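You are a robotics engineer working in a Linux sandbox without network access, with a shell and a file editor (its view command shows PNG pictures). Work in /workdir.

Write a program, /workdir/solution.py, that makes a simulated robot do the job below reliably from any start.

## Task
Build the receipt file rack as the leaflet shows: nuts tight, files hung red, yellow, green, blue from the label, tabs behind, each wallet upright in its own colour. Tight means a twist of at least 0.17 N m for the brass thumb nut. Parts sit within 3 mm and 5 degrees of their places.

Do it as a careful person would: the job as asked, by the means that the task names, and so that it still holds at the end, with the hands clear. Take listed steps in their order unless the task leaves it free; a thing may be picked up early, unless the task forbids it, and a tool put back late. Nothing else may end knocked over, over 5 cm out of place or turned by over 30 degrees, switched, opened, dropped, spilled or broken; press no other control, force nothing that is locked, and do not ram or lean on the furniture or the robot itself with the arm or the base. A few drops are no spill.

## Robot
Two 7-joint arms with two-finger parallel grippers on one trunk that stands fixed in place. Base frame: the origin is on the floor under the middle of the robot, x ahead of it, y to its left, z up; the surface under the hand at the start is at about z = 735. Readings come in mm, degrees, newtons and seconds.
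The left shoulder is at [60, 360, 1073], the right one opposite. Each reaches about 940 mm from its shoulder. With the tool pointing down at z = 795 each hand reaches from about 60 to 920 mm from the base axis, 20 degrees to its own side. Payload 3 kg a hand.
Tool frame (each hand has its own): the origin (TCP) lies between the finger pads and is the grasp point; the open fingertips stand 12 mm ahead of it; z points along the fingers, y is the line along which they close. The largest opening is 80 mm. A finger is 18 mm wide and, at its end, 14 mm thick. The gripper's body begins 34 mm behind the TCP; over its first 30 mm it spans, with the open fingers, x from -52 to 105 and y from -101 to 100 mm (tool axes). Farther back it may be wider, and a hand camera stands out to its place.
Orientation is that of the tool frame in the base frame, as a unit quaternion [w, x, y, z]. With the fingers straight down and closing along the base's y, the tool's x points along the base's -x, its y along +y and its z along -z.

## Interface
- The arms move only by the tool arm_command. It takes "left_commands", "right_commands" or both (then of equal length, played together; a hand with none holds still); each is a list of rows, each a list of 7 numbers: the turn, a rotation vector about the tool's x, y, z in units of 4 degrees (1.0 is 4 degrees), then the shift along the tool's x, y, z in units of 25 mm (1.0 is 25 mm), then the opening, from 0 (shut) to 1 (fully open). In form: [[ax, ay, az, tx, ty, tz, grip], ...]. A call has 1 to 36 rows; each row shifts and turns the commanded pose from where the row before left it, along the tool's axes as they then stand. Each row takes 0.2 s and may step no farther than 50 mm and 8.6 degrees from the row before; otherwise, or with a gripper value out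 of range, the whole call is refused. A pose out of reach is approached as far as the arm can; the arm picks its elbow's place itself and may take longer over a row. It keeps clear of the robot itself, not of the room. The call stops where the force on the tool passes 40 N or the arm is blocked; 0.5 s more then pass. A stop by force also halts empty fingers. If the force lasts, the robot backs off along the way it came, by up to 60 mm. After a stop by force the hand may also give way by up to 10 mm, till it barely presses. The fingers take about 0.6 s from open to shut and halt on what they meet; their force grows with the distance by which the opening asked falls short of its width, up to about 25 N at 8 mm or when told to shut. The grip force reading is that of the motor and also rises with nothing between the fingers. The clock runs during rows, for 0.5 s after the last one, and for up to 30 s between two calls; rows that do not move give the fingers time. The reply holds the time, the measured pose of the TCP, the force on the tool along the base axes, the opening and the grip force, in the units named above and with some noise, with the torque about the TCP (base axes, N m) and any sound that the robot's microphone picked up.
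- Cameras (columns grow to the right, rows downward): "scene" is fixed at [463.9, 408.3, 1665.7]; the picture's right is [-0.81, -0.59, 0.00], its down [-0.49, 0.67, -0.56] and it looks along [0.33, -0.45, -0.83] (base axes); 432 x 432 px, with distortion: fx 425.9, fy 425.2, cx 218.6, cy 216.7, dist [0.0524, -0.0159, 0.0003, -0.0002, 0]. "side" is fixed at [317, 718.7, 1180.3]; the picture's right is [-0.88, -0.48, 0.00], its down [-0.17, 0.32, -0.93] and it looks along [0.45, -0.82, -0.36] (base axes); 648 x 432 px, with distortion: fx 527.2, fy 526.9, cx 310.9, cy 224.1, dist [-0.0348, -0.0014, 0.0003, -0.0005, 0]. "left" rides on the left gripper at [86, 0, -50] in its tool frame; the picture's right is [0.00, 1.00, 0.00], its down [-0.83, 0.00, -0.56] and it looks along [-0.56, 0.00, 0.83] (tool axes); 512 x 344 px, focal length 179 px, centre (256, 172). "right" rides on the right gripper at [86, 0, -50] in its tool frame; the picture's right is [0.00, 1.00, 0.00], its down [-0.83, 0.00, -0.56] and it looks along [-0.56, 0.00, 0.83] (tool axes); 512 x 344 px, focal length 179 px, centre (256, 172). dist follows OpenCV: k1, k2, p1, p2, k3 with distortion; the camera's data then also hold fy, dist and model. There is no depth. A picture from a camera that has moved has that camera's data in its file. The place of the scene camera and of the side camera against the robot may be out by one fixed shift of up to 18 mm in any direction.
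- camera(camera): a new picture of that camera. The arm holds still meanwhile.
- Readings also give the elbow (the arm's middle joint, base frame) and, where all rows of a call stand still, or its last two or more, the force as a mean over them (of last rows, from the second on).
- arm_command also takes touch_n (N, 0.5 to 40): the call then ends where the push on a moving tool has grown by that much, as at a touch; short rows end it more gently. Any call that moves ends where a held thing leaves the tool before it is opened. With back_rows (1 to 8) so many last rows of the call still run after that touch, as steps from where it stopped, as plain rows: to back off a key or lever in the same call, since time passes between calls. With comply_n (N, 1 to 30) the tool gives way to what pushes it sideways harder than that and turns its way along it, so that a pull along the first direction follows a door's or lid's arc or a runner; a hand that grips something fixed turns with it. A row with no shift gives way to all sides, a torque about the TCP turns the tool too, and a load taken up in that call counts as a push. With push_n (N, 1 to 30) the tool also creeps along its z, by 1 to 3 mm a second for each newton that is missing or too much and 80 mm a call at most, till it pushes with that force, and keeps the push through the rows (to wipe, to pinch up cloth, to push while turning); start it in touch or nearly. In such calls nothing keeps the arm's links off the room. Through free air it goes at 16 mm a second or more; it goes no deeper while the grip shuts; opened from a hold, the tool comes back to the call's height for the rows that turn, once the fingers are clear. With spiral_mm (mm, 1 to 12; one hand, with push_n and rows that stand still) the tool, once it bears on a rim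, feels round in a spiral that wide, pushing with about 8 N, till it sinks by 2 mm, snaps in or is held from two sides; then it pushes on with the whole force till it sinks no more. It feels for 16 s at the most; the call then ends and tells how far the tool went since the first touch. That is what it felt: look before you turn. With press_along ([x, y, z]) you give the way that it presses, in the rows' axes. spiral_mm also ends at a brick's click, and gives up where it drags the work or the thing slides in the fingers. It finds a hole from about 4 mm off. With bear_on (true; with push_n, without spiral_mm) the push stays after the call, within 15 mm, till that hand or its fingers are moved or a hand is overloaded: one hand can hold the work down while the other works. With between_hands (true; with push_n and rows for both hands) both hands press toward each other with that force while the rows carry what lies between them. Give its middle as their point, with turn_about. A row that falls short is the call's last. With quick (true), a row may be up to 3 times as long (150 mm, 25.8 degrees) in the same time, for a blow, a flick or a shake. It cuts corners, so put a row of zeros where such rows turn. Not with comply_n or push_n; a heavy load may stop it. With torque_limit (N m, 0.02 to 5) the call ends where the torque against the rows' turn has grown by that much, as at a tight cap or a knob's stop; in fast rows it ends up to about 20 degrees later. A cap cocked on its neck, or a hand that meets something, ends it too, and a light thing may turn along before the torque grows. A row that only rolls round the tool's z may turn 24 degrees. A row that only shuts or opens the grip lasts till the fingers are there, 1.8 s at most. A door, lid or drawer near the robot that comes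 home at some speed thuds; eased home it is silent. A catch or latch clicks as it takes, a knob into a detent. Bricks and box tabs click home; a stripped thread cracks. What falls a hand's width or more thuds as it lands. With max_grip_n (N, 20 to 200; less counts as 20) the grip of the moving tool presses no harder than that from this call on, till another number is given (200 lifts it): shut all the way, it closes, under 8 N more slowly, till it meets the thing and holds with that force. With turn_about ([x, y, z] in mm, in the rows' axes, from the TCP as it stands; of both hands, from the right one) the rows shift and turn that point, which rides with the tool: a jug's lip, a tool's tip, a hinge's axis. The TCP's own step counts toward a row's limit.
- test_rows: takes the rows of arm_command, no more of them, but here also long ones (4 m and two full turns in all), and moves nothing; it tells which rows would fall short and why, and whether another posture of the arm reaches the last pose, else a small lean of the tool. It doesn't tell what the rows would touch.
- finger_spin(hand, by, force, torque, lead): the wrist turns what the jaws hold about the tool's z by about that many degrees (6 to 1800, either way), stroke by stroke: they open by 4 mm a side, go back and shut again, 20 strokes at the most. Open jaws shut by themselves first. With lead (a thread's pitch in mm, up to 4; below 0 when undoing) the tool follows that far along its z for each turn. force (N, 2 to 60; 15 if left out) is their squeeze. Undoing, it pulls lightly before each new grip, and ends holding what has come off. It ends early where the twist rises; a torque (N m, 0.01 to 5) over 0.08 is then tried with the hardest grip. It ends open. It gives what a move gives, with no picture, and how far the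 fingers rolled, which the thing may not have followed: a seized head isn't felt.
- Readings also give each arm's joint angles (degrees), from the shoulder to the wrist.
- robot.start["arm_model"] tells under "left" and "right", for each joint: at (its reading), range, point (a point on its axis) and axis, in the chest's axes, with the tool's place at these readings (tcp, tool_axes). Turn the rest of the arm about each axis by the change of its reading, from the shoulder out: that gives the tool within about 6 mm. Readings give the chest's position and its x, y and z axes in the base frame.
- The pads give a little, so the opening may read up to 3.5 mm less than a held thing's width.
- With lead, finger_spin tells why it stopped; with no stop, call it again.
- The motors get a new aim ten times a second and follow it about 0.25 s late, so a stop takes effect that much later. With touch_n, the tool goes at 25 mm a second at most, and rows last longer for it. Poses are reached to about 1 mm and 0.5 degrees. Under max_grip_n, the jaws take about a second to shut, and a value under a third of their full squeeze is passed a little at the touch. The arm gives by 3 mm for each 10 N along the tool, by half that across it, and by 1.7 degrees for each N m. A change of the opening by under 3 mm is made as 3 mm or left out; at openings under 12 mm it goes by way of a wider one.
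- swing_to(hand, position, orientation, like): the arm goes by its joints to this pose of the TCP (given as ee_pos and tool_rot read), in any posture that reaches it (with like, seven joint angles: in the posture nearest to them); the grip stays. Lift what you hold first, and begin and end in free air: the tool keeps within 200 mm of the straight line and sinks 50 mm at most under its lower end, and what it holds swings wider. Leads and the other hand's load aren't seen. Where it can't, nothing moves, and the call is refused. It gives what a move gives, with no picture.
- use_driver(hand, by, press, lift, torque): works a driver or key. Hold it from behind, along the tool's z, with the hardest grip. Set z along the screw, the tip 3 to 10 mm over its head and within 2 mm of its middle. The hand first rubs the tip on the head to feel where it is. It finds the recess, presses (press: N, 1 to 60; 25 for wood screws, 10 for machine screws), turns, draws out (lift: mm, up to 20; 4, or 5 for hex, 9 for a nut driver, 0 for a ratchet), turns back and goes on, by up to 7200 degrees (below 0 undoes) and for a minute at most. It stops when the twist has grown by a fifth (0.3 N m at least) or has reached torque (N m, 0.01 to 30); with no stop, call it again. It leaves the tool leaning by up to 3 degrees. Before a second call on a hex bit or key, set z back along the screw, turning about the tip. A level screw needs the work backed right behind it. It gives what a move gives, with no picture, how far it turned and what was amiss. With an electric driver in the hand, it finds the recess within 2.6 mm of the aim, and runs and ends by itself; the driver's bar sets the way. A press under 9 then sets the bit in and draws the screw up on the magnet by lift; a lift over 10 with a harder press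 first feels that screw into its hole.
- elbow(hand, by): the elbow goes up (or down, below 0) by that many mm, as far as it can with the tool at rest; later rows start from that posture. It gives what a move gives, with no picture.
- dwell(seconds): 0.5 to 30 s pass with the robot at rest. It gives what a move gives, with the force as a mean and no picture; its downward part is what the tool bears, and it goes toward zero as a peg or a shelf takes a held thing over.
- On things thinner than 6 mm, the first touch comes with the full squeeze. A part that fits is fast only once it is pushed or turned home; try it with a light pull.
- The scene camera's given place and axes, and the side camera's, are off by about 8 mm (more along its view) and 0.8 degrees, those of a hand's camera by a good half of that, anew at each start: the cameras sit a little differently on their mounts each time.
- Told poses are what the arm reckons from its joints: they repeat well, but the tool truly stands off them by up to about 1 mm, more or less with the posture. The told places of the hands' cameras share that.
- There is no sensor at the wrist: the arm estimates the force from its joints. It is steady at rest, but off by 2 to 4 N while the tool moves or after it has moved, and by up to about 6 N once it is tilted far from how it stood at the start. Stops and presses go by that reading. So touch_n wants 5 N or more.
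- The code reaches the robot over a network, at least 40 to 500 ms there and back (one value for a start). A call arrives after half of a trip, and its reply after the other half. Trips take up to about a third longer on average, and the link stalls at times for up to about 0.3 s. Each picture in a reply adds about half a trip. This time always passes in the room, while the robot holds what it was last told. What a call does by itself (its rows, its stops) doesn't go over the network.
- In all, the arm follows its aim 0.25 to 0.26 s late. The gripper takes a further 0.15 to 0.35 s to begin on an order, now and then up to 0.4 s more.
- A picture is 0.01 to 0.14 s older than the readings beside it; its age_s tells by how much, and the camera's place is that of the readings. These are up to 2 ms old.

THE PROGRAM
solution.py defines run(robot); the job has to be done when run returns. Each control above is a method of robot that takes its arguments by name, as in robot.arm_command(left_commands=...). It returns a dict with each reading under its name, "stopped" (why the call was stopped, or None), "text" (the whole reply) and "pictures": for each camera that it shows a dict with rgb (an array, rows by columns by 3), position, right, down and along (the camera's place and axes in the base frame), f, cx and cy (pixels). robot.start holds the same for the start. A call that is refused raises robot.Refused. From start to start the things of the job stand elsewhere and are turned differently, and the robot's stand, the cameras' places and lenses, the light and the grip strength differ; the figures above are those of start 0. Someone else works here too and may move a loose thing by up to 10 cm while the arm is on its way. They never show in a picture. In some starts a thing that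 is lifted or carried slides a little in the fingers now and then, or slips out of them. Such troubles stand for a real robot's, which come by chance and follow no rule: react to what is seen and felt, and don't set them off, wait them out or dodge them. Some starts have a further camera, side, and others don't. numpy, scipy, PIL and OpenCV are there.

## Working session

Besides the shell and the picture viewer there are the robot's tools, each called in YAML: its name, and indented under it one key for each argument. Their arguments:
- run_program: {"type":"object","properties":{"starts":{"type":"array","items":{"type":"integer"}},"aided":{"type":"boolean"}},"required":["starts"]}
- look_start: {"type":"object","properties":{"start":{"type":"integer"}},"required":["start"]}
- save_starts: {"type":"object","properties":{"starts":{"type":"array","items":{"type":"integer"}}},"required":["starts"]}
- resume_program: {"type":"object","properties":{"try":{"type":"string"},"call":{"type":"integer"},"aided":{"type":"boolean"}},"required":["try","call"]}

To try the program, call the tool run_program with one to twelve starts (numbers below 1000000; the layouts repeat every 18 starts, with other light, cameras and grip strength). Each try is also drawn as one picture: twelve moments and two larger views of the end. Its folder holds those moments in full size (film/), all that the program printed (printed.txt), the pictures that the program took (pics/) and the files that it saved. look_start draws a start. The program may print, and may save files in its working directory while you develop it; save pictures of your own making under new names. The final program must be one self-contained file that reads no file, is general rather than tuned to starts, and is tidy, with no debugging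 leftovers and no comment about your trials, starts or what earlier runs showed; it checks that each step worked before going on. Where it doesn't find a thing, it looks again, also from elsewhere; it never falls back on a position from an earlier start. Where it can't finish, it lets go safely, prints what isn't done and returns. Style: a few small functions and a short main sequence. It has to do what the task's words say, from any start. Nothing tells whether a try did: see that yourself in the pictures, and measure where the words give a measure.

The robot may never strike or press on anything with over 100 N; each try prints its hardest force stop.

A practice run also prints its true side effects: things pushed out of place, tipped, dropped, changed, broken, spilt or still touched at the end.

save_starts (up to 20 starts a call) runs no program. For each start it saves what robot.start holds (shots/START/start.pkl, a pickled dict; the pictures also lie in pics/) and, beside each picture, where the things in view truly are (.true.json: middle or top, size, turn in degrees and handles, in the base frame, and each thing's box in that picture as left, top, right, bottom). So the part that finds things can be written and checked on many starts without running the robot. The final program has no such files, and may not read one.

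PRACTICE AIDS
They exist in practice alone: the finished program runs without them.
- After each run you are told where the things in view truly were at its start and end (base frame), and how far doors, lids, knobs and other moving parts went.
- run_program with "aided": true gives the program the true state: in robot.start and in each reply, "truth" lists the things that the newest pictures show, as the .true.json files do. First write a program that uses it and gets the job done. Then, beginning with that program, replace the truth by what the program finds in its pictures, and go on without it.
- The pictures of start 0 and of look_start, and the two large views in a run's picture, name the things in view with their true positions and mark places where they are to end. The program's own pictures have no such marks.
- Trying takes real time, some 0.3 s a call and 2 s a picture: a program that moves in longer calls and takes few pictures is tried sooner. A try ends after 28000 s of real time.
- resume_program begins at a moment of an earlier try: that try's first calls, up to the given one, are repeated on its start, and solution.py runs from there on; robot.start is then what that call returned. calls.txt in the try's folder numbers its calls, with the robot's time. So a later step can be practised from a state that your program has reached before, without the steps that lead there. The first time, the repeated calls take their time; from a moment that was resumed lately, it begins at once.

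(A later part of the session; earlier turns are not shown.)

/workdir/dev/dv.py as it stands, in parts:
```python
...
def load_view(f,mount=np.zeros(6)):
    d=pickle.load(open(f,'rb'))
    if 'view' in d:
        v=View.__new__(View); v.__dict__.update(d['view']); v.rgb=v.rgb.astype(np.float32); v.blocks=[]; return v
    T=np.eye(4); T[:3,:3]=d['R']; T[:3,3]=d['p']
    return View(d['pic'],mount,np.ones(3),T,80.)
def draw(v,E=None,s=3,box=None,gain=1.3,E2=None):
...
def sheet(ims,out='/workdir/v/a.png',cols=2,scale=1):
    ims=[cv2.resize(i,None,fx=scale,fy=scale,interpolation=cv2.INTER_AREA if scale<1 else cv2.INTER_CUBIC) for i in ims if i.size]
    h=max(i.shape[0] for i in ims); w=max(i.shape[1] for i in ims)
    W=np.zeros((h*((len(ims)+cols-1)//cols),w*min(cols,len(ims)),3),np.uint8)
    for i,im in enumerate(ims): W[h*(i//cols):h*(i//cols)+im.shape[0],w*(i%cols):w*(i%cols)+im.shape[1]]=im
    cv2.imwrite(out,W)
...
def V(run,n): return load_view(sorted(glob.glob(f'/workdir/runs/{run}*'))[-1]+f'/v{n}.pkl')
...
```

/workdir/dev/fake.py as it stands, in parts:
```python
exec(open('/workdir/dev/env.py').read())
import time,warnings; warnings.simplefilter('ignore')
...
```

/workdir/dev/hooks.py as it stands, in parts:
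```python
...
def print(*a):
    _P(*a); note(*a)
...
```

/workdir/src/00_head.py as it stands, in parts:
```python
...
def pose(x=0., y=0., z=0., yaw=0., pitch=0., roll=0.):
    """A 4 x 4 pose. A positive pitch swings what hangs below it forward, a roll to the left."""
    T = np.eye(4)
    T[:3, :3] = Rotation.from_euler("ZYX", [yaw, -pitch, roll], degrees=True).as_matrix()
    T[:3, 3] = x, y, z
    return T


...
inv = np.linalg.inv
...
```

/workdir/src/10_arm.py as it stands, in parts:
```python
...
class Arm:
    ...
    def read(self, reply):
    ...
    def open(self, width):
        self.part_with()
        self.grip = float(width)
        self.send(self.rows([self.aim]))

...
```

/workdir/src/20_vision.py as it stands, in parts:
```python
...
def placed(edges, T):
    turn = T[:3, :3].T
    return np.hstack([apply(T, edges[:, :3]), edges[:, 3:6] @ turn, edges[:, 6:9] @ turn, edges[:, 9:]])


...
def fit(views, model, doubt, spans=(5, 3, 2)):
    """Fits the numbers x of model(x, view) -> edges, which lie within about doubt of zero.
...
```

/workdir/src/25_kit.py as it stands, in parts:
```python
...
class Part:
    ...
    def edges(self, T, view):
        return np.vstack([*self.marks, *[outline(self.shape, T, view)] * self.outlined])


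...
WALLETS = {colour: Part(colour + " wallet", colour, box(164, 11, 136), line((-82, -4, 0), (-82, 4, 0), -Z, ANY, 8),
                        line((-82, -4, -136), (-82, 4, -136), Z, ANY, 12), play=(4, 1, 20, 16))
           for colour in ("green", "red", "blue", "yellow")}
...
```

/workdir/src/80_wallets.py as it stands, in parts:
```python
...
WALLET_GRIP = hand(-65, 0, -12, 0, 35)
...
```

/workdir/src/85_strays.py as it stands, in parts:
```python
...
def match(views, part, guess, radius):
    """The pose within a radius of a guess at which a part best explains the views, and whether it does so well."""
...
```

View /workdir/v/a.png

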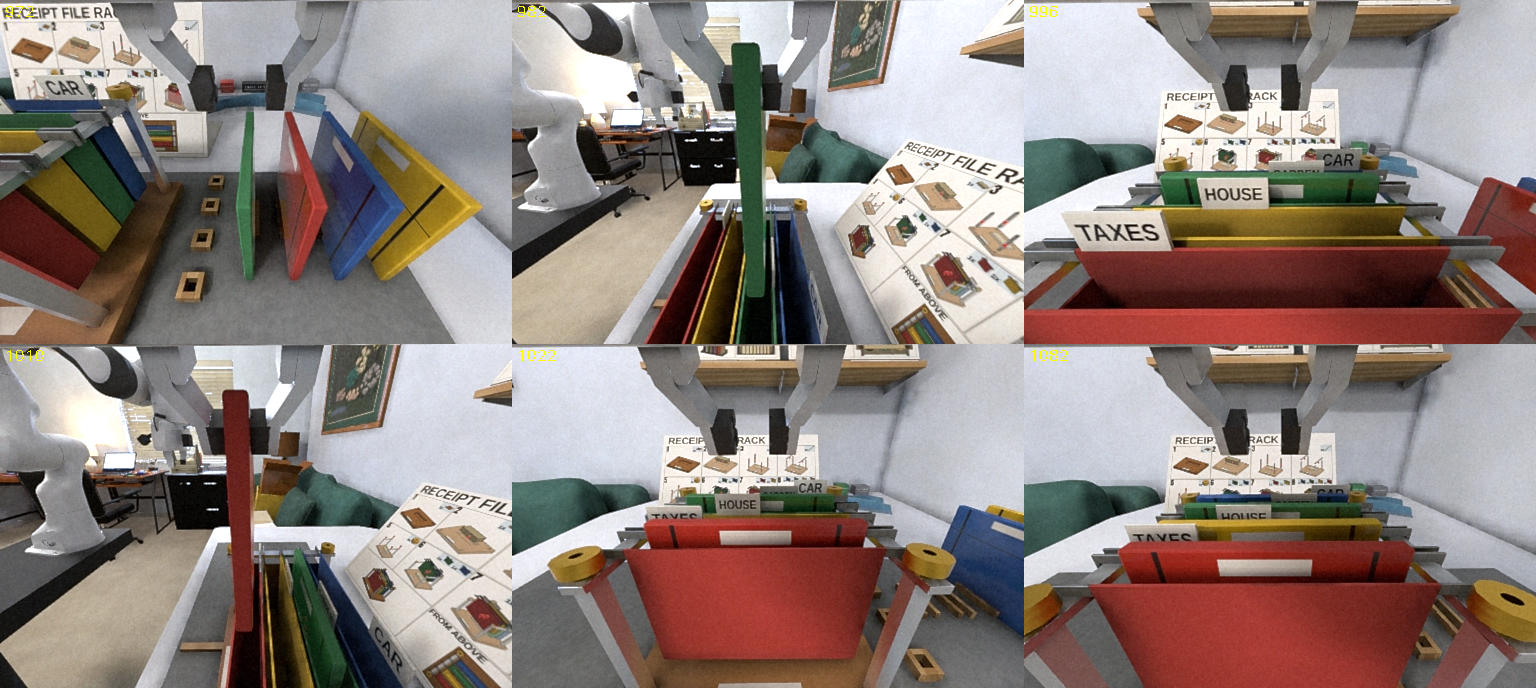

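```bash
cd /workdir; cat src/20_vision.py; cat dev/env.py; grep -h "locate .* wallet" runs/07[29]_*/log.txt runs/06*/log.txt | awk '{gsub(/\[|\]/," "); if ($6>812.5||$6<807.5) print}' | head -50; grep -h "locate .* wallet" runs/07[29]_*/log.txt runs/06*/log.txt | wc -l
```

```text
# ---------------------------------------------------------------- pictures

# A tone is the way in which the colour changes when an edge is crossed into a part.
BRIGHT = vec(1, 1, 1) / 3
DARK = -BRIGHT
WARM = vec(.7, 0, -.7)
PAPER = vec(0, .5, .5)
COOL = vec(-.3, 0, 1)
ANY = vec(0, 0, 0)

FIX = (0, 1)            # a range that is not searched

# Hue, its spread, and the range of saturation of each material.
COLOURS = {"wood": (29, 9, .35, .85), "granite": (40, 14, .15, .42), "brass": (43, 8, .5, 1.),
           "red": (2, 14, .4, 1.), "yellow": (45, 9, .5, 1.), "green": (131, 30, .25, 1.),
           "blue": (218, 22, .35, 1.)}


def sample(image, pixels):
    pixels = np.clip(pixels, -9, 999).astype(np.float32)
    return cv2.remap(image, pixels[..., 0], pixels[..., 1], cv2.INTER_CUBIC, borderMode=cv2.BORDER_REPLICATE)


class View:
    """A picture of a hand camera, with the camera's corrected place."""

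    def __init__(self, picture, mount, white, tool, opening):
        self.rgb = (picture["rgb"] / white).astype(np.float32)
        self.focal, self.centre = picture["f"], vec(picture["cx"], picture["cy"]) - .5
        self.told = np.eye(4)
        self.told[:3] = np.column_stack([picture[k] for k in ("right", "down", "along", "position")])
        self.tool, self.opening, self.blocks = tool, opening, []
        self.remount(mount)

    def remount(self, mount):
        self.camera = self.told @ pose(*mount)
        self.eye = at(self.camera)

    def project(self, points):
        local = (points - self.eye) @ self.camera[:3, :3]
        return self.centre + self.focal * local[..., :2] / np.maximum(local[..., 2:], 1.)

    def pick(self, image, points):
        """The values of an image where the points appear."""
        pixels = np.clip(np.rint(self.project(points)), 0, vec(*image.shape[::-1]) - 1).astype(int)
        return image[pixels[..., 1], pixels[..., 0]]

    def shows(self, points):
        """Which points lie within the picture and are not behind a finger or a known part."""
        pixels = self.project(points)
        seen = np.all((pixels > 2) & (pixels < vec(*self.rgb.shape[1::-1]) - 3), axis=-1)
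        eye, ends = apply(inv(self.tool), self.eye), apply(inv(self.tool), points)
        for x in (-9, 0, 9):
            share = (eye[0] - x) / np.maximum(eye[0] - ends[..., 0], 1e-6)
            cut = eye + share[..., None] * (ends - eye)
            side = np.abs(cut[..., 1]) - self.opening / 2 - np.clip(-.5 * (cut[..., 2] + 8), 0, 12)
            seen &= ~((share < 1) & (cut[..., 2] < 13.5) & (side > -1.5) & (side < 17))
        for shape, T in self.blocks:
            eye, ends = apply(inv(T), self.eye), apply(inv(T), points)
            low, high = ((bound - eye) / (ends - eye + 1e-9)
                         for bound in (shape.min((0, 1)) - 1.5, shape.max((0, 1)) + 1.5))
            enter, leave = np.minimum(low, high).max(-1), np.maximum(low, high).min(-1)
            seen &= (enter > leave) | (enter > 1) | (leave < 0)
        return seen

    def likeness(self, colour):
        """For each pixel, from 0 to 1, how much it looks like a material; a half behind the fingers."""
        h, s, v = cv2.split(cv2.cvtColor(cv2.GaussianBlur(self.rgb, (0, 0), .7), cv2.COLOR_RGB2HSV))
        if colour in ("metal", "bright metal"):
            ground = cv2.morphologyEx(cv2.GaussianBlur(v, (0, 0), 1), cv2.MORPH_OPEN, np.ones((31, 31)))
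            if colour == "bright metal":
                mat = vec(750, 0, MAT) + grid((160, 6), (500, 6), FIX)
                mat = mat[self.shows(mat) & (self.pick(s, mat) < .2)]
                ground = np.maximum(ground, 1.1 * np.median(self.pick(v, mat)))
            like = np.clip((v / (ground + 1) - 1.1) / .2, 0, 1) * np.clip((.22 - s) / .08, 0, 1)
        else:
            hue, spread, low, high = COLOURS[colour]
            like = (np.clip(3 - 2.5 * np.abs((h - hue + 180) % 360 - 180) / spread, 0, 1)
                    * np.clip((s - low) / .1 + .5, 0, 1) * np.clip((high - s) / .1 + 1, 0, 1)
                    * np.clip(v / 6 - 1, 0, 1))
            like = np.maximum(like, (v < 16) * cv2.dilate(cv2.blur(like, (3, 3)), np.ones((31, 31))))
        pixels = np.dstack(np.meshgrid(np.arange(h.shape[1]), np.arange(h.shape[0])))
        rays = np.dstack([(pixels - self.centre) / self.focal, np.ones_like(h)])
        return np.where(self.shows(apply(self.camera, 900 * rays)), like, .5).astype(np.float32)

    def sharpness(self):
        """For each pixel, from 0 to 1, how much of an edge it lies on."""
        rise = cv2.morphologyEx(cv2.GaussianBlur(self.rgb, (0, 0), .6), cv2.MORPH_GRADIENT, np.ones((3, 3)))
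        return 1 - 30 / (np.linalg.norm(rise, axis=2) + 30)

    def grey(self, points):
        """The camera's colour cast, from points that mostly lie on grey surfaces."""
        colours = sample(self.rgb, self.project(points)[None])[0][self.shows(points)] + 1
        colours /= colours.mean(1, keepdims=True)
        cast = np.median(colours, 0)
        for radius in (.2, .12, .07):
            cast = colours[np.linalg.norm(colours - cast, axis=1) < radius].mean(0)
        return cast


def line(a, b, inward, tone, count=6, trim=.12):
    """Edge samples from a to b. Each row holds a point, its tangent, the way inward and the tone."""
    a, b = vec(*a), vec(*b)
    points = a + np.linspace(trim, 1 - trim, count)[:, None] * (b - a)
    return np.hstack([points, np.tile(np.r_[unit(b - a), inward, tone], (count, 1))])


def rectangle(centre, half_x, half_y, tone, count=6, trim=.12):
    corners = [vec(*centre) + (i * half_x, j * half_y, 0) for i, j in ((1, 1), (-1, 1), (-1, -1), (1, -1))]
    return np.vstack([line(a, b, np.cross(Z, unit(b - a)), tone, count, trim)
                      for a, b in zip(corners, corners[1:] + corners[:1])])


def circle(centre, radius, tone, count=12):
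    angles = (np.arange(count) + .5) * 2 * np.pi / count
    out = np.column_stack([np.cos(angles), np.sin(angles), 0 * angles])
    return np.hstack([centre + radius * out, np.cross(Z, out), -out, np.tile(tone, (count, 1))])


def placed(edges, T):
    turn = T[:3, :3].T
    return np.hstack([apply(T, edges[:, :3]), edges[:, 3:6] @ turn, edges[:, 6:9] @ turn, edges[:, 9:]])


def contrast(change, tones):
    return np.where(tones.any(-1), np.sum(change * tones, -1), np.linalg.norm(change, axis=-1) / 2)


def find_edges(view, edges, span, faint=4.):
    """Searches across each edge sample: the normals, the places along them, and which were found."""
    points, tones = edges[:, :3], edges[:, 9:]
    pixels = view.project(points)
    along = unit(view.project(points + edges[:, 3:6]) - pixels)
    normal = along[:, ::-1] * (1, -1)
    normal *= np.sign(np.sum(normal * (view.project(points + edges[:, 6:9]) - pixels), 1))[:, None]
    steps = np.arange(-span - 1.5, span + 1.6, .5)
    colours = sum(sample(view.rgb, (pixels + k * along)[:, None] + steps[:, None] * normal[:, None])
                  for k in (-1, 0, 1)) / 3
    rise = contrast(colours[:, 4:] - colours[:, :-4], tones[:, None])
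    best, rows = np.argmax(rise[:, 1:-1], 1) + 1, np.arange(len(edges))
    before, peak, after = (rise[rows, best + k] for k in (-1, 0, 1))
    found = (peak > faint) & (peak >= before) & (peak >= after) & view.shows(points)
    offset = steps[2 + best] + .25 * (before - after) / np.minimum(before - 2 * peak + after, -1e-6)
    return normal, np.sum(normal * pixels, 1) + offset, found


def fit(views, model, doubt, spans=(5, 3, 2)):
    """Fits the numbers x of model(x, view) -> edges, which lie within about doubt of zero.

    Returns x and the share of the visible edge samples that the pictures bear out.
    """
    x, doubt = np.zeros(len(doubt)), vec(*doubt)
    for span in spans:
        marks = [find_edges(view, model(x, view), span) for view in views]

        def misses(x):
            pixels = [view.project(model(x, view)[:, :3]) for view in views]
            return np.concatenate([(np.sum(normal * p, 1) - place)[found]
                                   for p, (normal, place, found) in zip(pixels, marks)])

        miss = misses(x)
        slope = np.column_stack([(misses(x + d) - miss) / .02 for d in .02 * np.eye(len(x))])
        step = np.zeros(len(x))
        for scale in span * vec(1, .5, .3, .2, .2, .2):
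            weighted = slope.T / (1 + ((miss + slope @ step) / scale) ** 2) ** 2
            step = -np.linalg.solve(weighted @ slope + np.diag(.25 / doubt ** 2),
                                    weighted @ miss + .25 * x / doubt ** 2)
        x = x + step
    visible = sum(view.shows(model(x, view)[:, :3]).sum() for view in views)
    return x, np.sum(np.abs(misses(x)) < .8) / max(visible, 12)


def prism(footprint, height):
    """The top and the bottom corners of a part whose origin is the middle of its top."""
    return np.array([[(x, y, z) for x, y in footprint] for z in (0, -height)], float)


def box(length, width, height):
    return prism([(i * length / 2, j * width / 2) for i, j in ((1, 1), (-1, 1), (-1, -1), (1, -1))], height)


def block(xs, ys, zs):
    """A box between two bounds along each axis."""
    return box(np.ptp(xs), np.ptp(ys), np.ptp(zs)) + (np.mean(xs), np.mean(ys), max(zs))


def ridges(shape):
    """Samples along all edges of a prism: point, tangent, and the normals of the two faces that meet."""
    (top, bottom), samples = shape, []
    sides = unit(np.cross(np.roll(top, -1, 0) - top, Z))
    for i in range(len(top)):
        for a, b, face in ((top[i - 1], top[i], Z), (bottom[i - 1], bottom[i], -Z), (top[i], bottom[i], sides[i])):
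            samples.append(line(a, b, sides[i - 1], face, int(np.clip(np.linalg.norm(b - a) / 4, 2, 20)), .06))
    return np.vstack(samples)


def bounding(ridge, eye):
    """Which samples of a prism's edges lie on its outline, from each place of the eye in the prism's frame."""
    first, second = (eye @ face.T > np.sum(ridge[:, :3] * face, 1) for face in (ridge[:, 6:9], ridge[:, 9:]))
    return first != second


def outline(shape, T, view):
    """The edges that bound a prism in a view, in the prism's own frame."""
    ridge = ridges(shape)
    ridge = ridge[bounding(ridge, apply(inv(T), view.eye))]
    return np.hstack([ridge[:, :6], -ridge[:, 6:9] - ridge[:, 9:], 0 * ridge[:, :3]])


def grid(*ranges):
    """All combinations of values from -half to half, for each (half, step)."""
    values = [np.arange(-(half // step), half // step + 1) * step for half, step in ranges]
    return np.stack(np.meshgrid(*values, indexing="ij"), -1).reshape(-1, len(ranges))


def poses(rows):
    """Many poses at once, from rows of the six numbers that pose takes."""
    T = np.tile(np.eye(4), (len(rows), 1, 1))
    T[:, :3, :3] = Rotation.from_euler("ZYX", rows[:, 3:] * (1, -1, 1), degrees=True).as_matrix()
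    T[:, :3, 3] = rows[:, :3]
    return T


def spread(T, points):
    """The points of a part in each of many poses."""
    return points @ T[:, :3, :3].transpose(0, 2, 1) + T[:, None, :3, 3]


def support(view, edges, T):
    """For each of many poses, from 0 to 1, how well the picture shows edges where a part's would lie."""
    middle, ahead, inside = (view.project(spread(T, edges[:, :3] + d)) for d in (0, edges[:, 3:6], edges[:, 6:9]))
    normal = unit(ahead - middle)[..., ::-1] * (1, -1)
    normal *= np.sign(np.sum(normal * (inside - middle), -1, keepdims=True))
    rise = contrast(sample(view.rgb, middle + normal) - sample(view.rgb, middle - normal), edges[:, 9:]).clip(0)
    return (rise / (rise + 13)).mean(1)


def fill(view, like, shape, T, margin, thinning=1):
    """For each of many poses, how full of its colour a prism is, and by how much fuller than its surroundings."""
    ridge = ridges(shape)[::thinning]
    outward = np.clip(ridge[:, 6:9] + ridge[:, 9:], -1, 1)
    inner = ridge[:, :3] - outward * np.minimum(margin, .35 * np.ptp(shape, axis=(0, 1)))
    full = view.pick(like, spread(T, inner)).mean(1)
    rim = bounding(ridge, np.einsum("nji,nj->ni", T[:, :3, :3], view.eye - T[:, :3, 3]))
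    return full, full - np.average(view.pick(like, spread(T, ridge[:, :3] + outward * margin)), 1, rim + 1e-6)


def search(view, part, guess, ranges, pivot=np.eye(4)):
    """The pose near a guess at which a part best fills a patch of its colour and meets edges, and how full it is.

    The ranges are (half width, step) for x, y, z, yaw and pitch, in the part's frame.
    """
    like = view.likeness(part.colour)
    for _ in range(3):
        T, step = guess @ pivot @ poses(grid(*ranges, FIX)) @ inv(pivot), min(ranges[0][1], ranges[1][1])
        if len(T) > 3000:
            T = T[np.argsort(-fill(view, like, part.shape, T, max(1.5, step), 11)[0])[:max(3000, len(T) // 20)]]
        full, score = fill(view, like, part.shape, T, max(1.5, step))
        if step <= 1:
            edges = part.edges(guess, view)
            edges = edges[view.shows(apply(guess, edges[:, :3]))]
            score = score * (part.colour != "metal") + 2 * support(view, edges, T)
        guess = T[np.argmax(score)]
        ranges = [(min(half, step), step / 2) for half, step in ranges]
    return guess, full[np.argmax(score)]


import glob as _g
for _f in sorted(_g.glob('/workdir/src/*.py'))+['/workdir/dev/dv.py']:
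    exec(compile(open(_f).read(),_f,'exec'))
 1159  locate red wallet 1159   822.58 -232.34  880.     -0.29  0.97 0.57
 959  locate green wallet 959   737.11 -280.32  880.      0.22  0.96 0.85
 929  locate red wallet 929   617.25 -254.6   880.    -68.84  0.99 0.67
 1055  locate yellow wallet 1055   617.49 -306.57  880.     69.81  1.0 0.78
 969  locate yellow wallet 969   615.35 -253.93  880.    -70.    0.96 0.71
 999  locate yellow wallet 999   609.84 -163.24  880.    -56.36  0.91 0.8
 972  locate green wallet 972   816.31 -332.69  880.      0.09  0.73 0.48
 89  locate blue wallet 89   805.43 -335.81  880.     -0.6   0.56 0.79
 839  locate red wallet 839   823.27 -331.73  880.      0.12  0.94 0.62
 85  locate blue wallet 85   804.08 -383.28  880.     -0.75  0.62 0.73
 1021  locate blue wallet 1021   615.94 -352.94  880.02  -69.3   0.97 0.72
 956  locate yellow wallet 956   806.76 -435.98  880.      0.1   0.9 0.62
 81  locate green wallet 81   812.99 -230.07  880.      0.24  0.5 0.74
 84  locate red wallet 84   813.29 -282.57  880.     -0.14  0.69 0.8
 87  locate blue wallet 87   813.23 -334.3   880.     -0.15  0.56 0.9
 90  locate yellow wallet 90   813.67 -386.88  880.     -0.26  0.63 0.79
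 834  locate green wallet 834   812.68 -230.23  880.      0.01  0.89 0.85
 862  locate red wallet 862   812.97 -282.37  880.      0.05  0.97 0.87
 891  locate blue wallet 891   812.53 -334.2   880.      0.06  0.95 0.81
 921  locate yellow wallet 921   812.75 -386.33  880.      0.1   0.93 0.88
 1255  locate green wallet 1255   615.46 -252.54  879.41   69.29  0.99 0.9
 849  locate red wallet 849   803.41 -283.95  880.     -0.13  0.96 0.62
 83  locate red wallet 83   806.17 -283.91  880.     -0.03  0.56 0.62
 86  locate blue wallet 86   806.99 -334.16  880.     -0.19  0.64 0.76
 824  locate green wallet 824   743.25 -260.16  878.92   12.01  0.69 0.83
 1003  locate red wallet 1003   616.44 -257.51  880.27  -68.29  0.99 0.62
 1182  locate yellow wallet 1182   617.15 -256.31  879.62  -70.37  0.98 0.73
478
```

```bash
cd /workdir; grep "sight .* wallet" runs/07[29]_*/log.txt runs/06*/log.txt | sed 's/log.txt:\[[0-9]*\]//' | awk '{s=$0; gsub(/\[|\]/," "); if ($7>1||$7<-1||$9>.8||$9<-.8||$6>1.5||$6<-1.5||$12<.75) print s}' | head -60;  grep "sight .* wallet" runs/07[29]_*/log.txt runs/06*/log.txt | wc -l
```

```text
runs/072_start133/ sight red wallet 827 [ 1.88 -0.61 -2.51  0.01 -0.67  0.32] 0.84
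runs/072_start134/ sight red wallet 1170 [-5.02 -0.49 -2.49  0.01 -2.58 -0.04] 0.83
runs/072_start139/ sight blue wallet 904 [ 2.79  0.51 -0.79 -0.01 -0.94  0.01] 0.91
runs/072_start140/ sight green wallet 836 [-0.16 -1.06  0.35  0.02  0.1   0.25] 0.86
runs/072_start142/ sight green wallet 1489 [ 0.52 -1.05 -0.06  0.04  0.23  0.38] 0.9
runs/072_start142/ sight blue wallet 1518 [-0.12 -1.18  0.7   0.02  0.01  0.53] 0.92
runs/072_start142/ sight yellow wallet 1545 [-0.41 -1.21  0.75  0.02  0.08  0.5 ] 0.92
runs/079_start146/ sight green wallet 982 [ 0.55  2.83 -3.5   1.7  -3.98  0.24] 0.74
runs/079_start148/ sight blue wallet 1080 [ 3.37 -1.12 -2.82  0.03 -1.83  0.62] 0.86
runs/079_start154/ sight red wallet 899 [-0.12  0.41  0.61 -0.02  1.47  0.1 ] 0.7
runs/079_start155/ sight red wallet 1115 [ 5.97  0.14 -4.24 -0.01 -2.82  0.22] 0.79
runs/079_start155/ sight blue wallet 1146 [ 1.56  0.29 -0.39 -0.01 -0.5   0.1 ] 0.8
runs/079_start156/ sight red wallet 849 [ 1.33 -0.9  -6.27  0.01 -7.15  0.42] 0.67
runs/062_start100/ sight red wallet 824 [ 2.89 -0.5  -2.13  0.01 -1.14  0.16] 0.81
runs/062_start101/ sight green wallet 836 [ 1.55 -0.04  0.42  0.    0.14  0.03] 0.88
runs/062_start107/ sight green wallet 841 [ 0.06 -1.07 -0.76  0.02 -0.44  0.21] 0.87
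runs/062_start107/ sight red wallet 869 [  5.04  -0.73 -19.88   0.03  -3.12   0.03] 0.86
runs/062_start107/ sight yellow wallet 928 [ 0.18 -1.21  1.53  0.03  0.55  0.28] 0.9
runs/062_start108/ sight green wallet 933 [-0.42 -0.14  2.41  0.    1.45 -0.01] 0.73
runs/062_start111/ sight yellow wallet 948 [-0.34 -1.02 -0.19  0.03 -0.07  0.23] 0.83
runs/067_start102/ sight blue wallet 1056 [ 5.68  0.04 -0.81 -0.01 -1.75  0.35] 0.84
runs/068_start112/ sight yellow wallet 966 [-0.26  0.39  2.39 -0.01  2.62 -0.16] 0.7
runs/068_start113/ sight green wallet 844 [ 2.34 -0.3  -0.37  0.01 -0.39  0.07] 0.84
runs/068_start114/ sight red wallet 1027 [ 2.43  0.37 -0.49 -0.01 -0.88 -0.03] 0.83
runs/068_start114/ sight blue wallet 1059 [ -2.08   0.3  -22.31  -0.    -1.55   0.56] 0.8
runs/068_start115/ sight green wallet 1089 [ -1.71   0.02 -20.49  -0.    -0.62  -0.11] 0.78
runs/068_start115/ sight blue wallet 1116 [ 3.01 -0.18 -1.72  0.02 -1.66  0.35] 0.88
runs/068_start118/ sight red wallet 913 [  4.44  -0.26 -26.81   0.02  -7.    -0.03] 0.89
runs/068_start121/ sight green wallet 887 [ 0.22 -1.23  0.22 -0.42  0.08  0.18] 0.74
runs/068_start121/ sight red wallet 915 [ 0.07 -1.06  0.4  -0.3   0.25  0.28] 0.71
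runs/068_start123/ sight red wallet 818 [-0.29 -1.22 -0.75  0.03 -0.72  0.23] 0.79
runs/068_start123/ sight blue wallet 850 [-0.35 -1.07 -0.8   0.03 -0.5   0.38] 0.76
runs/068_start123/ sight yellow wallet 877 [-0.2  -1.31  0.26  0.04  0.1   0.15] 0.78
runs/069_start114/ sight green wallet 815 [ 5.78  0.21  0.49 -0.   -0.58  0.18] 0.81
runs/069_start115/ sight green wallet 1141 [ 3.01  0.3  -0.2  -0.01  0.02  0.02] 0.86
runs/069_start115/ sight red wallet 1171 [ 4.8   0.12 -2.17 -0.01 -1.3  -0.01] 0.84
runs/069_start122/ sight red wallet 859 [ 5.96  0.03 -1.08 -0.    0.03 -0.03] 0.87
runs/069_start129/ sight green wallet 838 [ 0.11 -0.58  2.22  0.01  1.4   0.08] 0.67
runs/069_start129/ sight red wallet 867 [ 5.49 -0.61 -1.1   0.03 -0.93  0.07] 0.87
runs/069_start131/ sight yellow wallet 1194 [  3.07  -0.25 -26.09   0.01  -4.25  -0.1 ] 0.7
225
```

```bash
cd /workdir; grep "locate .* wallet\|sight .* wallet" runs/072_start134/log.txt runs/079_start15[56]/log.txt runs/079_start148/log.txt runs/069_start1{14,22,29}/log.txt runs/067_start102/log.txt | sed 's/log.txt:\[[0-9]*\]//' | awk '$5>100'; cat dev/dv.py | head -60; ls runs | tail -70 | tr '\n' ' '
```

```text
runs/072_start134/ locate green wallet 1131 [ 811.17 -180.26  880.      0.03] 0.95 0.83
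runs/072_start134/ sight green wallet 1142 [ 0.84  0.14  0.29 -0.    0.25  0.08] 0.83
runs/072_start134/ locate red wallet 1159 [ 822.58 -232.34  880.     -0.29] 0.97 0.57
runs/072_start134/ sight red wallet 1170 [-5.02 -0.49 -2.49  0.01 -2.58 -0.04] 0.83
runs/072_start134/ locate blue wallet 1190 [ 811.51 -284.56  880.      0.01] 0.99 0.76
runs/072_start134/ sight blue wallet 1202 [ 0.59 -0.25  0.37  0.01 -0.03  0.27] 0.95
runs/072_start134/ locate yellow wallet 1220 [ 811.45 -336.49  880.     -0.05] 0.94 0.85
runs/072_start134/ sight yellow wallet 1231 [ 0.94 -0.45 -0.94  0.01  0.12  0.14] 0.87
runs/079_start155/ locate green wallet 1077 [ 810.18 -230.58  880.     -0.22] 0.89 0.79
runs/079_start155/ sight green wallet 1087 [ 0.38  0.33  0.3  -0.01  0.17  0.14] 0.81
runs/079_start155/ locate red wallet 1105 [ 810.4  -282.23  880.      0.12] 0.96 0.82
runs/079_start155/ sight red wallet 1115 [ 5.97  0.14 -4.24 -0.01 -2.82  0.22] 0.79
runs/079_start155/ locate blue wallet 1135 [ 810.59 -334.23  880.     -0.02] 0.93 0.74
runs/079_start155/ sight blue wallet 1146 [ 1.56  0.29 -0.39 -0.01 -0.5   0.1 ] 0.8
runs/079_start155/ locate yellow wallet 1165 [ 810.5  -386.22  880.      0.01] 0.9 0.87
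runs/079_start155/ sight yellow wallet 1175 [-0.2   0.58 -0.34 -0.01 -0.08 -0.06] 0.83
runs/079_start156/ locate green wallet 811 [ 811.3  -279.35  880.     -0.08] 0.96 0.85
runs/079_start156/ sight green wallet 821 [ 0.62 -0.13 -0.85  0.   -0.13  0.17] 0.83
runs/079_start156/ locate red wallet 839 [ 823.27 -331.73  880.      0.12] 0.94 0.62
runs/079_start156/ sight red wallet 849 [ 1.33 -0.9  -6.27  0.01 -7.15  0.42] 0.67
runs/079_start156/ locate blue wallet 869 [ 811.24 -383.49  880.      0.14] 0.99 0.85
runs/079_start156/ sight blue wallet 880 [ 0.62 -0.05  0.13  0.    0.21  0.09] 0.94
runs/079_start156/ locate yellow wallet 898 [ 811.49 -435.33  880.      0.06] 0.93 0.95
runs/079_start156/ sight yellow wallet 909 [ 0.38 -0.3   0.19  0.    0.09  0.07] 0.87
runs/079_start148/ locate green wallet 1012 [ 810.33 -281.23  880.     -0.2 ] 0.9 0.8
runs/079_start148/ sight green wallet 1022 [-0.1  -0.54  0.14  0.03 -0.02  0.47] 0.81
runs/079_start148/ locate red wallet 1040 [ 808.16 -332.9   880.      0.17] 0.91 0.63
runs/079_start148/ sight red wallet 1051 [ 0.3  -0.41 -0.84  0.01  0.12  0.21] 0.83
runs/079_start148/ locate blue wallet 1070 [ 810.57 -385.56  880.     -0.42] 0.91 0.74
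runs/079_start148/ sight blue wallet 1080 [ 3.37 -1.12 -2.82  0.03 -1.83  0.62] 0.86
runs/079_start148/ locate yellow wallet 1098 [ 811.02 -437.    880.      0.  ] 0.87 0.86
runs/079_start148/ sight yellow wallet 1108 [-0.44 -0.49  0.35 -0.   -0.14  0.37] 0.83
runs/069_start114/ locate green wallet 805 [ 809.6  -229.68  880.      0.04] 0.94 0.75
runs/069_start114/ sight green wallet 815 [ 5.78  0.21  0.49 -0.   -0.58  0.18] 0.81
runs/069_start114/ locate red wallet 833 [ 811.47 -281.34  880.      0.02] 0.97 0.84
runs/069_start114/ sight red wallet 843 [ 1.12  0.68  0.22 -0.02  0.33  0.12] 0.75
runs/069_start114/ locate blue wallet 863 [ 811.49 -333.44  880.     -0.  ] 0.99 0.8
runs/069_start114/ sight blue wallet 874 [ 0.98  0.54 -0.11  0.01  0.38  0.3 ] 0.89
runs/069_start114/ locate yellow wallet 892 [ 811.78 -385.5   880.      0.01] 0.95 0.81
runs/069_start114/ sight yellow wallet 902 [ 0.14  0.43  1.29 -0.02  0.5   0.12] 0.76
runs/069_start122/ locate green wallet 821 [ 810.38 -231.74  880.      0.01] 0.93 0.85
runs/069_start122/ sight green wallet 831 [ 0.29  0.1   1.71 -0.    0.26  0.3 ] 0.89
runs/069_start122/ locate red wallet 849 [ 803.41 -283.95  880.     -0.13] 0.96 0.62
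runs/069_start122/ sight red wallet 859 [ 5.96  0.03 -1.08 -0.    0.03 -0.03] 0.87
runs/069_start122/ locate blue wallet 880 [ 810.49 -335.64  880.     -0.25] 0.95 0.88
runs/069_start122/ sight blue wallet 891 [ 0.27 -0.35 -0.85  0.01 -0.37  0.09] 0.98
runs/069_start122/ locate yellow wallet 909 [ 810.53 -387.99  880.     -0.25] 0.93 0.91
runs/069_start122/ sight yellow wallet 919 [-0.73 -0.06  1.22 -0.   -0.11  0.02] 0.9
runs/069_start129/ locate green wallet 828 [ 810.08 -230.9   880.      0.09] 0.91 0.76
runs/069_start129/ sight green wallet 838 [ 0.11 -0.58  2.22  0.01  1.4   0.08] 0.67
runs/069_start129/ locate red wallet 857 [ 808.93 -283.08  880.     -0.29] 0.91 0.75
runs/069_start129/ sight red wallet 867 [ 5.49 -0.61 -1.1   0.03 -0.93  0.07] 0.87
runs/069_start129/ locate blue wallet 886 [ 811.28 -335.42  880.     -0.33] 0.94 0.82
runs/069_start129/ sight blue wallet 897 [ 0.33 -0.44  1.39  0.01  0.68  0.29] 0.79
runs/069_start129/ locate yellow wallet 915 [ 811.43 -387.02  880.      0.01] 0.88 0.83
runs/069_start129/ sight yellow wallet 925 [-0.04 -0.6   0.58  0.02  0.38 -0.15] 0.86
runs/067_start102/ locate green wallet 988 [ 809.83 -280.11  880.     -0.02] 0.93 0.79
runs/067_start102/ sight green wallet 998 [ 0.79 -0.07 -0.21  0.    0.48  0.2 ] 0.87
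runs/067_start102/ locate red wallet 1016 [ 809.88 -332.    880.     -0.18] 0.96 0.83
runs/067_start102/ sight red wallet 1026 [-0.01  0.24  1.04  0.   -0.05  0.07] 0.87
runs/067_start102/ locate blue wallet 1046 [ 810.06 -383.92  880.     -0.1 ] 0.97 0.86
runs/067_start102/ sight blue wallet 1056 [ 5.68  0.04 -0.81 -0.01 -1.75  0.35] 0.84
runs/067_start102/ locate yellow wallet 1075 [ 810.31 -436.02  880.     -0.09] 0.92 0.73
runs/067_start102/ sight yellow wallet 1085 [ 0.05  0.35  1.62 -0.    1.28  0.2 ] 0.92
# dev helpers (appended after the src files)
import pickle, os, sys, glob
np.set_printoptions(precision=2,suppress=True,linewidth=200)
def load_view(f,mount=np.zeros(6)):
    d=pickle.load(open(f,'rb'))
    if 'view' in d:
        v=View.__new__(View); v.__dict__.update(d['view']); v.rgb=v.rgb.astype(np.float32); v.blocks=[]; return v
    T=np.eye(4); T[:3,:3]=d['R']; T[:3,3]=d['p']
    return View(d['pic'],mount,np.ones(3),T,80.)
def draw(v,E=None,s=3,box=None,gain=1.3,E2=None):
    im=cv2.resize(np.clip(v.rgb[...,::-1]*gain,0,255).astype(np.uint8),None,fx=s,fy=s,interpolation=cv2.INTER_CUBIC)
    for F,col in ((E,(0,255,255)),(E2,(255,0,255))):
        if F is None: continue
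        u=v.project(F[:,:3]); ok=v.shows(F[:,:3])
        for p,o in zip(u,ok):
            if np.abs(p).max()<2000: cv2.circle(im,tuple(int(round(c*16)) for c in (p+.5)*s-.5),16,col if o else (0,0,255),-1,cv2.LINE_AA,4)
    if box is not None:
        u=v.project(E[:,:3])
        lo=(np.clip(u.min(0)-box,0,None).astype(int)*s).astype(int); hi=((u.max(0)+box).astype(int)*s).astype(int)
        im=im[lo[1]:hi[1],lo[0]:hi[0]]
    return np.ascontiguousarray(im[::-1,::-1])
def sheet(ims,out='/workdir/v/a.png',cols=2,scale=1):
    ims=[cv2.resize(i,None,fx=scale,fy=scale,interpolation=cv2.INTER_AREA if scale<1 else cv2.INTER_CUBIC) for i in ims if i.size]
    h=max(i.shape[0] for i in ims); w=max(i.shape[1] for i in ims)
    W=np.zeros((h*((len(ims)+cols-1)//cols),w*min(cols,len(ims)),3),np.uint8)
    for i,im in enumerate(ims): W[h*(i//cols):h*(i//cols)+im.shape[0],w*(i%cols):w*(i%cols)+im.shape[1]]=im
    cv2.imwrite(out,W)
def six(T):
    a=Rotation.from_matrix(T[:3,:3]).as_euler('ZYX',degrees=True)
    return np.r_[at(T),a[0],-a[1],a[2]]
def note(*a): print(*[np.round(x,2) if isinstance(x,(float,np.floating,np.ndarray)) else x for x in a])
def V(run,n): return load_view(sorted(glob.glob(f'/workdir/runs/{run}*'))[-1]+f'/v{n}.pkl')
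class _pk(pickle.Pickler):
    def persistent_id(s,o): return o.name if isinstance(o,Part) else None
class _upk(pickle.Unpickler):
    def persistent_load(s,n):
        L=[p for g in list(globals().values()) for p in (g.values() if isinstance(g,dict) else g if isinstance(g,list) else [g]) if isinstance(p,Part)]
        return [p for p in L if p.name==n][0]
def CK(run,n): return _upk(open(sorted(glob.glob(f'/workdir/runs/{run}*'))[-1]+f'/ck_{n}.pkl','rb')).load()
062_start110 062_start111 063_start103 064_start103 065_start100 065_start101 065_start103 065_start104 065_start106 065_start108 065_start110 065_start111 066_start103 067_start102 068_start112 068_start113 068_start114 068_start115 068_start116 068_start117 068_start118 068_start119 068_start120 068_start121 068_start122 068_start123 069_start114 069_start115 069_start122 069_start124 069_start125 069_start126 069_start127 069_start128 069_start129 069_start130 069_start131 069_start132 070_start132 071_start132 072_start133 072_start134 072_start135 072_start136 072_start137 072_start138 072_start139 072_start140 072_start141 072_start142 072_start143 072_start144 073_start142 074_start142 075_start134 076_start134 077_start134 078_start134 079_start145 079_start146 079_start147 079_start148 079_start149 079_start150 079_start151 079_start152 079_start153 079_start154 079_start155 079_start156 
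```

```bash
cd /workdir; cat > /tmp/w1.py <<'E'
exec(open('/workdir/dev/env.py').read())
C=[('072_start134',1159,'red',-232.3,822.6),('079_start156',839,'red',-331.7,823.3),('079_start146',972,'green',-332.7,816.3),('069_start122',849,'red',-283.9,803.4)]
ims=[]
for r,n,c,y,x in C:
    v=V(r,n); p=WALLETS[c]; T=pose(810.5,y,880); U=pose(x,y,880)
    E=placed(p.edges(T,v),T); E2=placed(p.edges(U,v),U)
    ims.append(draw(v,E,s=4,box=25,E2=E2,gain=1.6))
sheet(ims,cols=4)
E
python3 /tmp/w1.py
```

```text
(no output)
```

View /workdir/v/a.png

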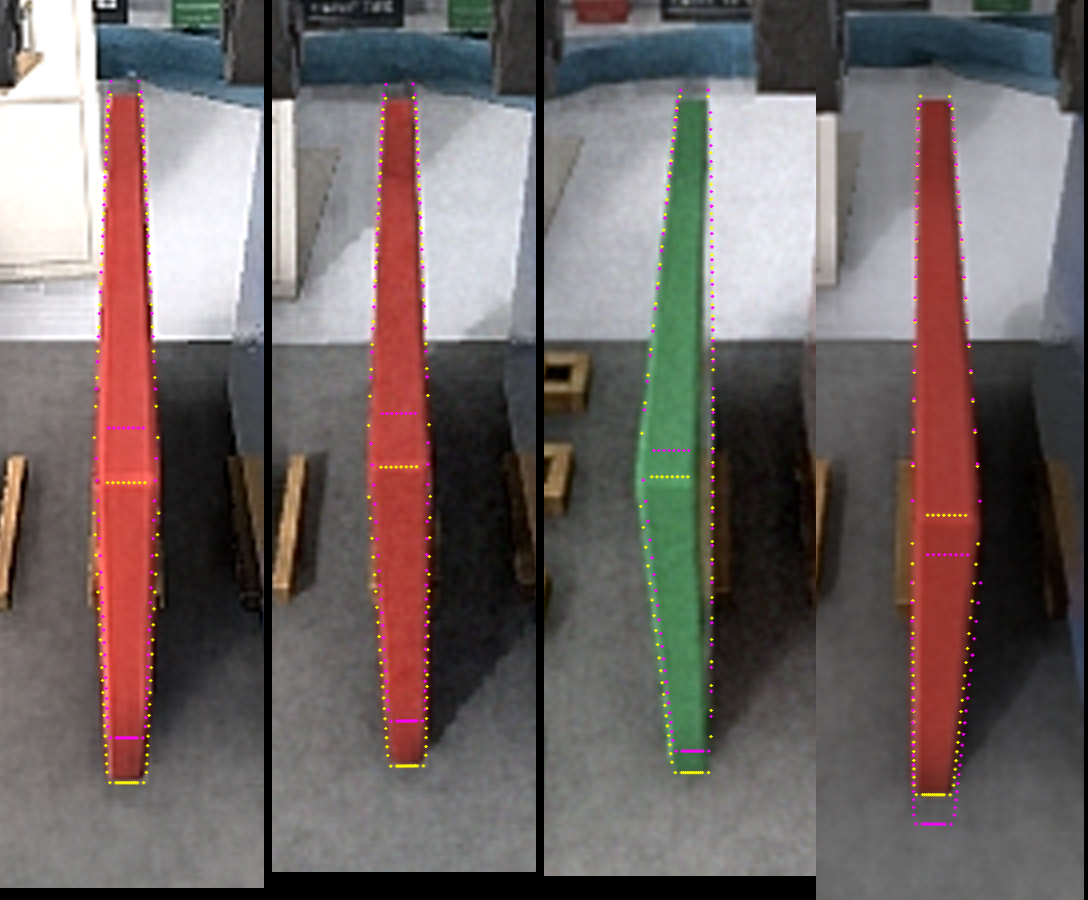

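```bash
cd /workdir; cat > /tmp/w2.py <<'E'
exec(open('/workdir/dev/env.py').read())
C=[('079_start155',1115,'red',[5.97,0.14,-4.24,-0.01,-2.82,0.22]),('079_start148',1080,'blue',[3.37,-1.12,-2.82,0.03,-1.83,0.62]),('079_start156',849,'red',[1.33,-0.9,-6.27,0.01,-7.15,0.42]),('069_start114',815,'green',[5.78,0.21,0.49,0,-0.58,0.18]),('067_start102',1056,'blue',[5.68,0.04,-0.81,-0.01,-1.75,0.35]),('069_start129',867,'red',[5.49,-0.61,-1.1,0.03,-0.93,0.07]),('079_start146',982,'green',[0.55,2.83,-3.5,1.7,-3.98,0.24])]
ims=[]
for r,n,c,x in C:
    v=V(r,n); p=WALLETS[c]; T=v.tool@inv(WALLET_GRIP); U=T@pose(*x)
    E=placed(p.edges(T,v),T); E2=placed(p.edges(U,v),U)
    ims.append(draw(v,E,s=3,box=18,E2=E2,gain=1.6))
sheet(ims,cols=7)
E
python3 /tmp/w2.py; for r in 079_start155 079_start148 079_start156 069_start114 067_start102 069_start129; do echo $r; grep -i "wallet" runs/$r/printed.txt | head -5; done; ls runs/079_start155 | grep -v "^v\|^ck"
```

```text
079_start155
079_start148
079_start156
069_start114
067_start102
069_start129
calls.txt
elbow.txt
film
film.png
log.txt
pics
printed.txt
scene305.png
scene755.png
solution.py
truth305.pkl
truth755.pkl
```

View /workdir/v/a.png

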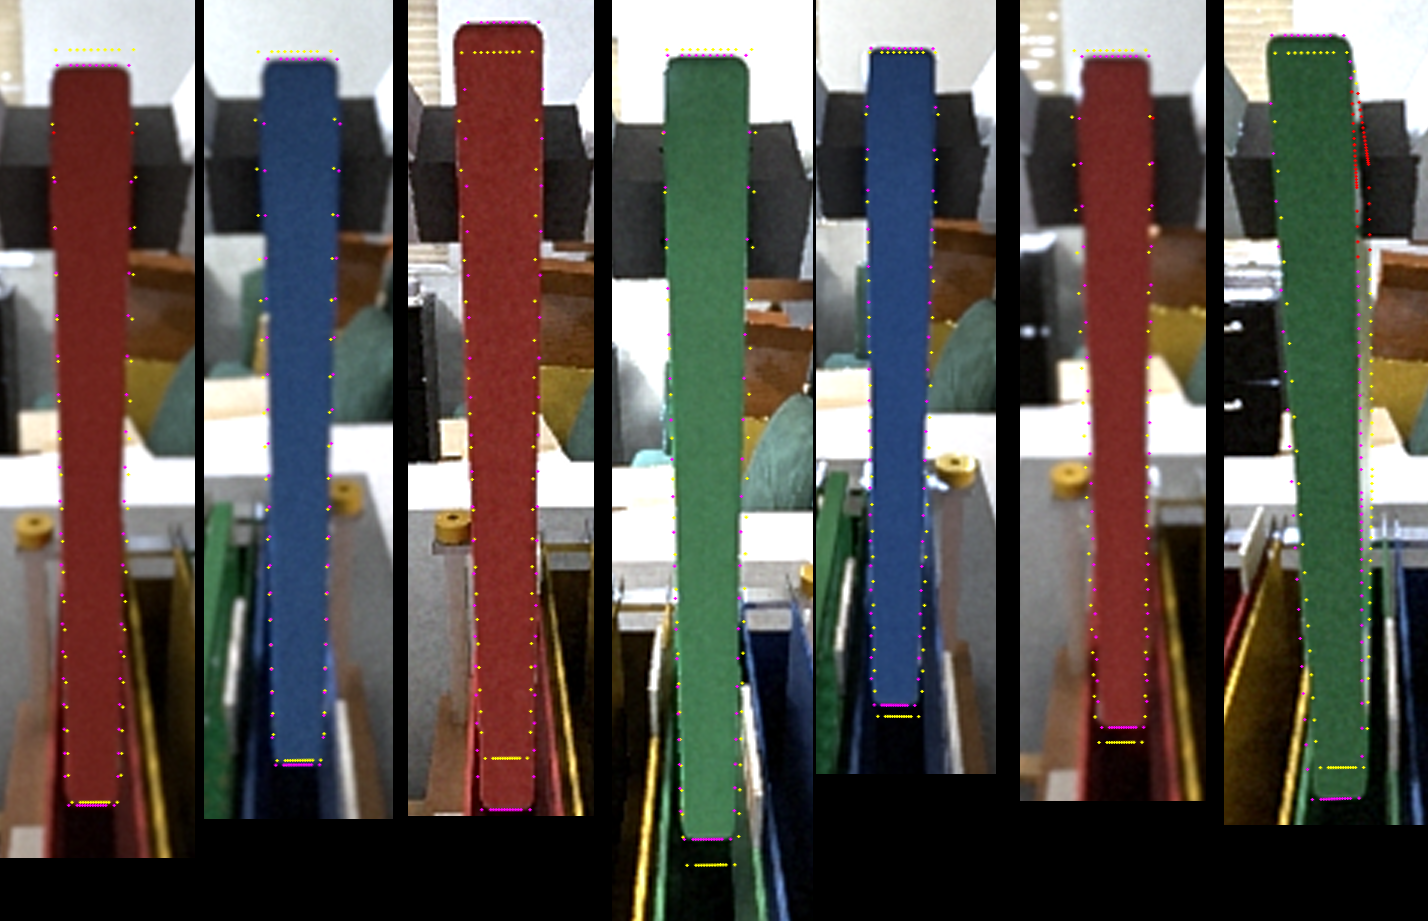

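```bash
cd /workdir; nproc; ls runs/079_start146/film | head -20; ls runs/079_start146/pics | head -5; cat > /tmp/w3.py <<'E'
exec(open('/workdir/dev/env.py').read())
import re,warnings; warnings.simplefilter('ignore')
from multiprocessing import Pool
cv2.setNumThreads(1)
C=[]
for f in sorted(glob.glob('/workdir/runs/0[67]*/log.txt')):
    for l in open(f):
        m=re.match(r'\[(\d+)\] locate (\w+) wallet (\d+) \[(.*?)\] (\S+) (\S+)',l)
        if m and int(m[1])>200:
            x=np.array(m[4].split(),float)
            if 795<x[0]<830 and os.path.exists(f[:-7]+f'v{m[3]}.pkl'): C.append((f[:-7],m[3],m[2],x))
def job(c):
    r,n,col,x=c; v=load_view(r+f'v{n}.pkl'); p=WALLETS[col]; T0=pose(*x)
    out=[]
    for s in (0,-5,5,-10,10):
        T=T0@pose(s); e=p.edges(T,v)
        y,share=fit([v],lambda x,_:placed(e,T@pose(x[0],x[1],0,x[2])),(3,3,3),(3,2,1.5))
        out.append((share-.002*abs(s),(T@pose(y[0],y[1],0,y[2]))[0,3]))
    return r[14:],n,x[0],max(out)[1],max(out)[0],out[0][0]
with Pool(8) as P: R=P.map(job,C)
print(len(R))
for r in R:
    if abs(r[2]-810.7)>2 or abs(r[3]-810.7)>2: print(r[0],r[1],np.round(r[2:],2))
E
time python3 /tmp/w3.py
```

```text
2
00_0s.png
01_47s.png
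02_108s.png
03_177s.png
04_275s.png
05_425s.png
06_668s.png
07_810s.png
08_964s.png
09_1203s.png
10_1526s.png
11_1872s.png
000_left.json
000_left.png
000_right.json
000_right.png
000_scene.json
224
062_start103/ 820 [810.54 817.39   0.77   0.76]
062_start107/ 917 [807.79 809.48   0.8    0.73]
062_start111/ 877 [808.11 811.41   0.92   0.8 ]
068_start112/ 956 [806.76 811.58   0.75   0.62]
068_start113/ 834 [812.68 812.71   0.85   0.85]
068_start113/ 862 [812.97 812.97   0.87   0.87]
068_start113/ 891 [812.53 813.28   0.9    0.8 ]
068_start113/ 921 [812.75 812.77   0.88   0.88]
068_start115/ 1079 [808.4  808.4    0.75   0.75]
068_start118/ 903 [808.5  810.4    0.85   0.85]
068_start119/ 1284 [810.51 816.51   0.81   0.79]
069_start114/ 805 [809.6  815.95   0.77   0.75]
069_start115/ 1131 [808.22 808.24   0.71   0.71]
069_start115/ 1160 [808.41 810.55   0.82   0.82]
069_start122/ 849 [803.41 810.53   0.85   0.62]
069_start130/ 909 [809.88 814.9    0.87   0.85]
072_start134/ 1159 [822.58 811.16   0.74   0.66]
079_start146/ 972 [816.31 810.34   0.66   0.56]
079_start146/ 1001 [810.09 805.91   0.73   0.72]
079_start146/ 1029 [810.26 806.63   0.79   0.75]
079_start148/ 1040 [808.16 810.99   0.74   0.63]
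079_start155/ 1077 [810.18 814.56   0.84   0.79]
079_start155/ 1135 [810.59 815.63   0.8    0.72]
079_start156/ 839 [823.27 811.2    0.86   0.62]
real	0m3.188s
user	0m5.543s
sys	0m0.227s
```

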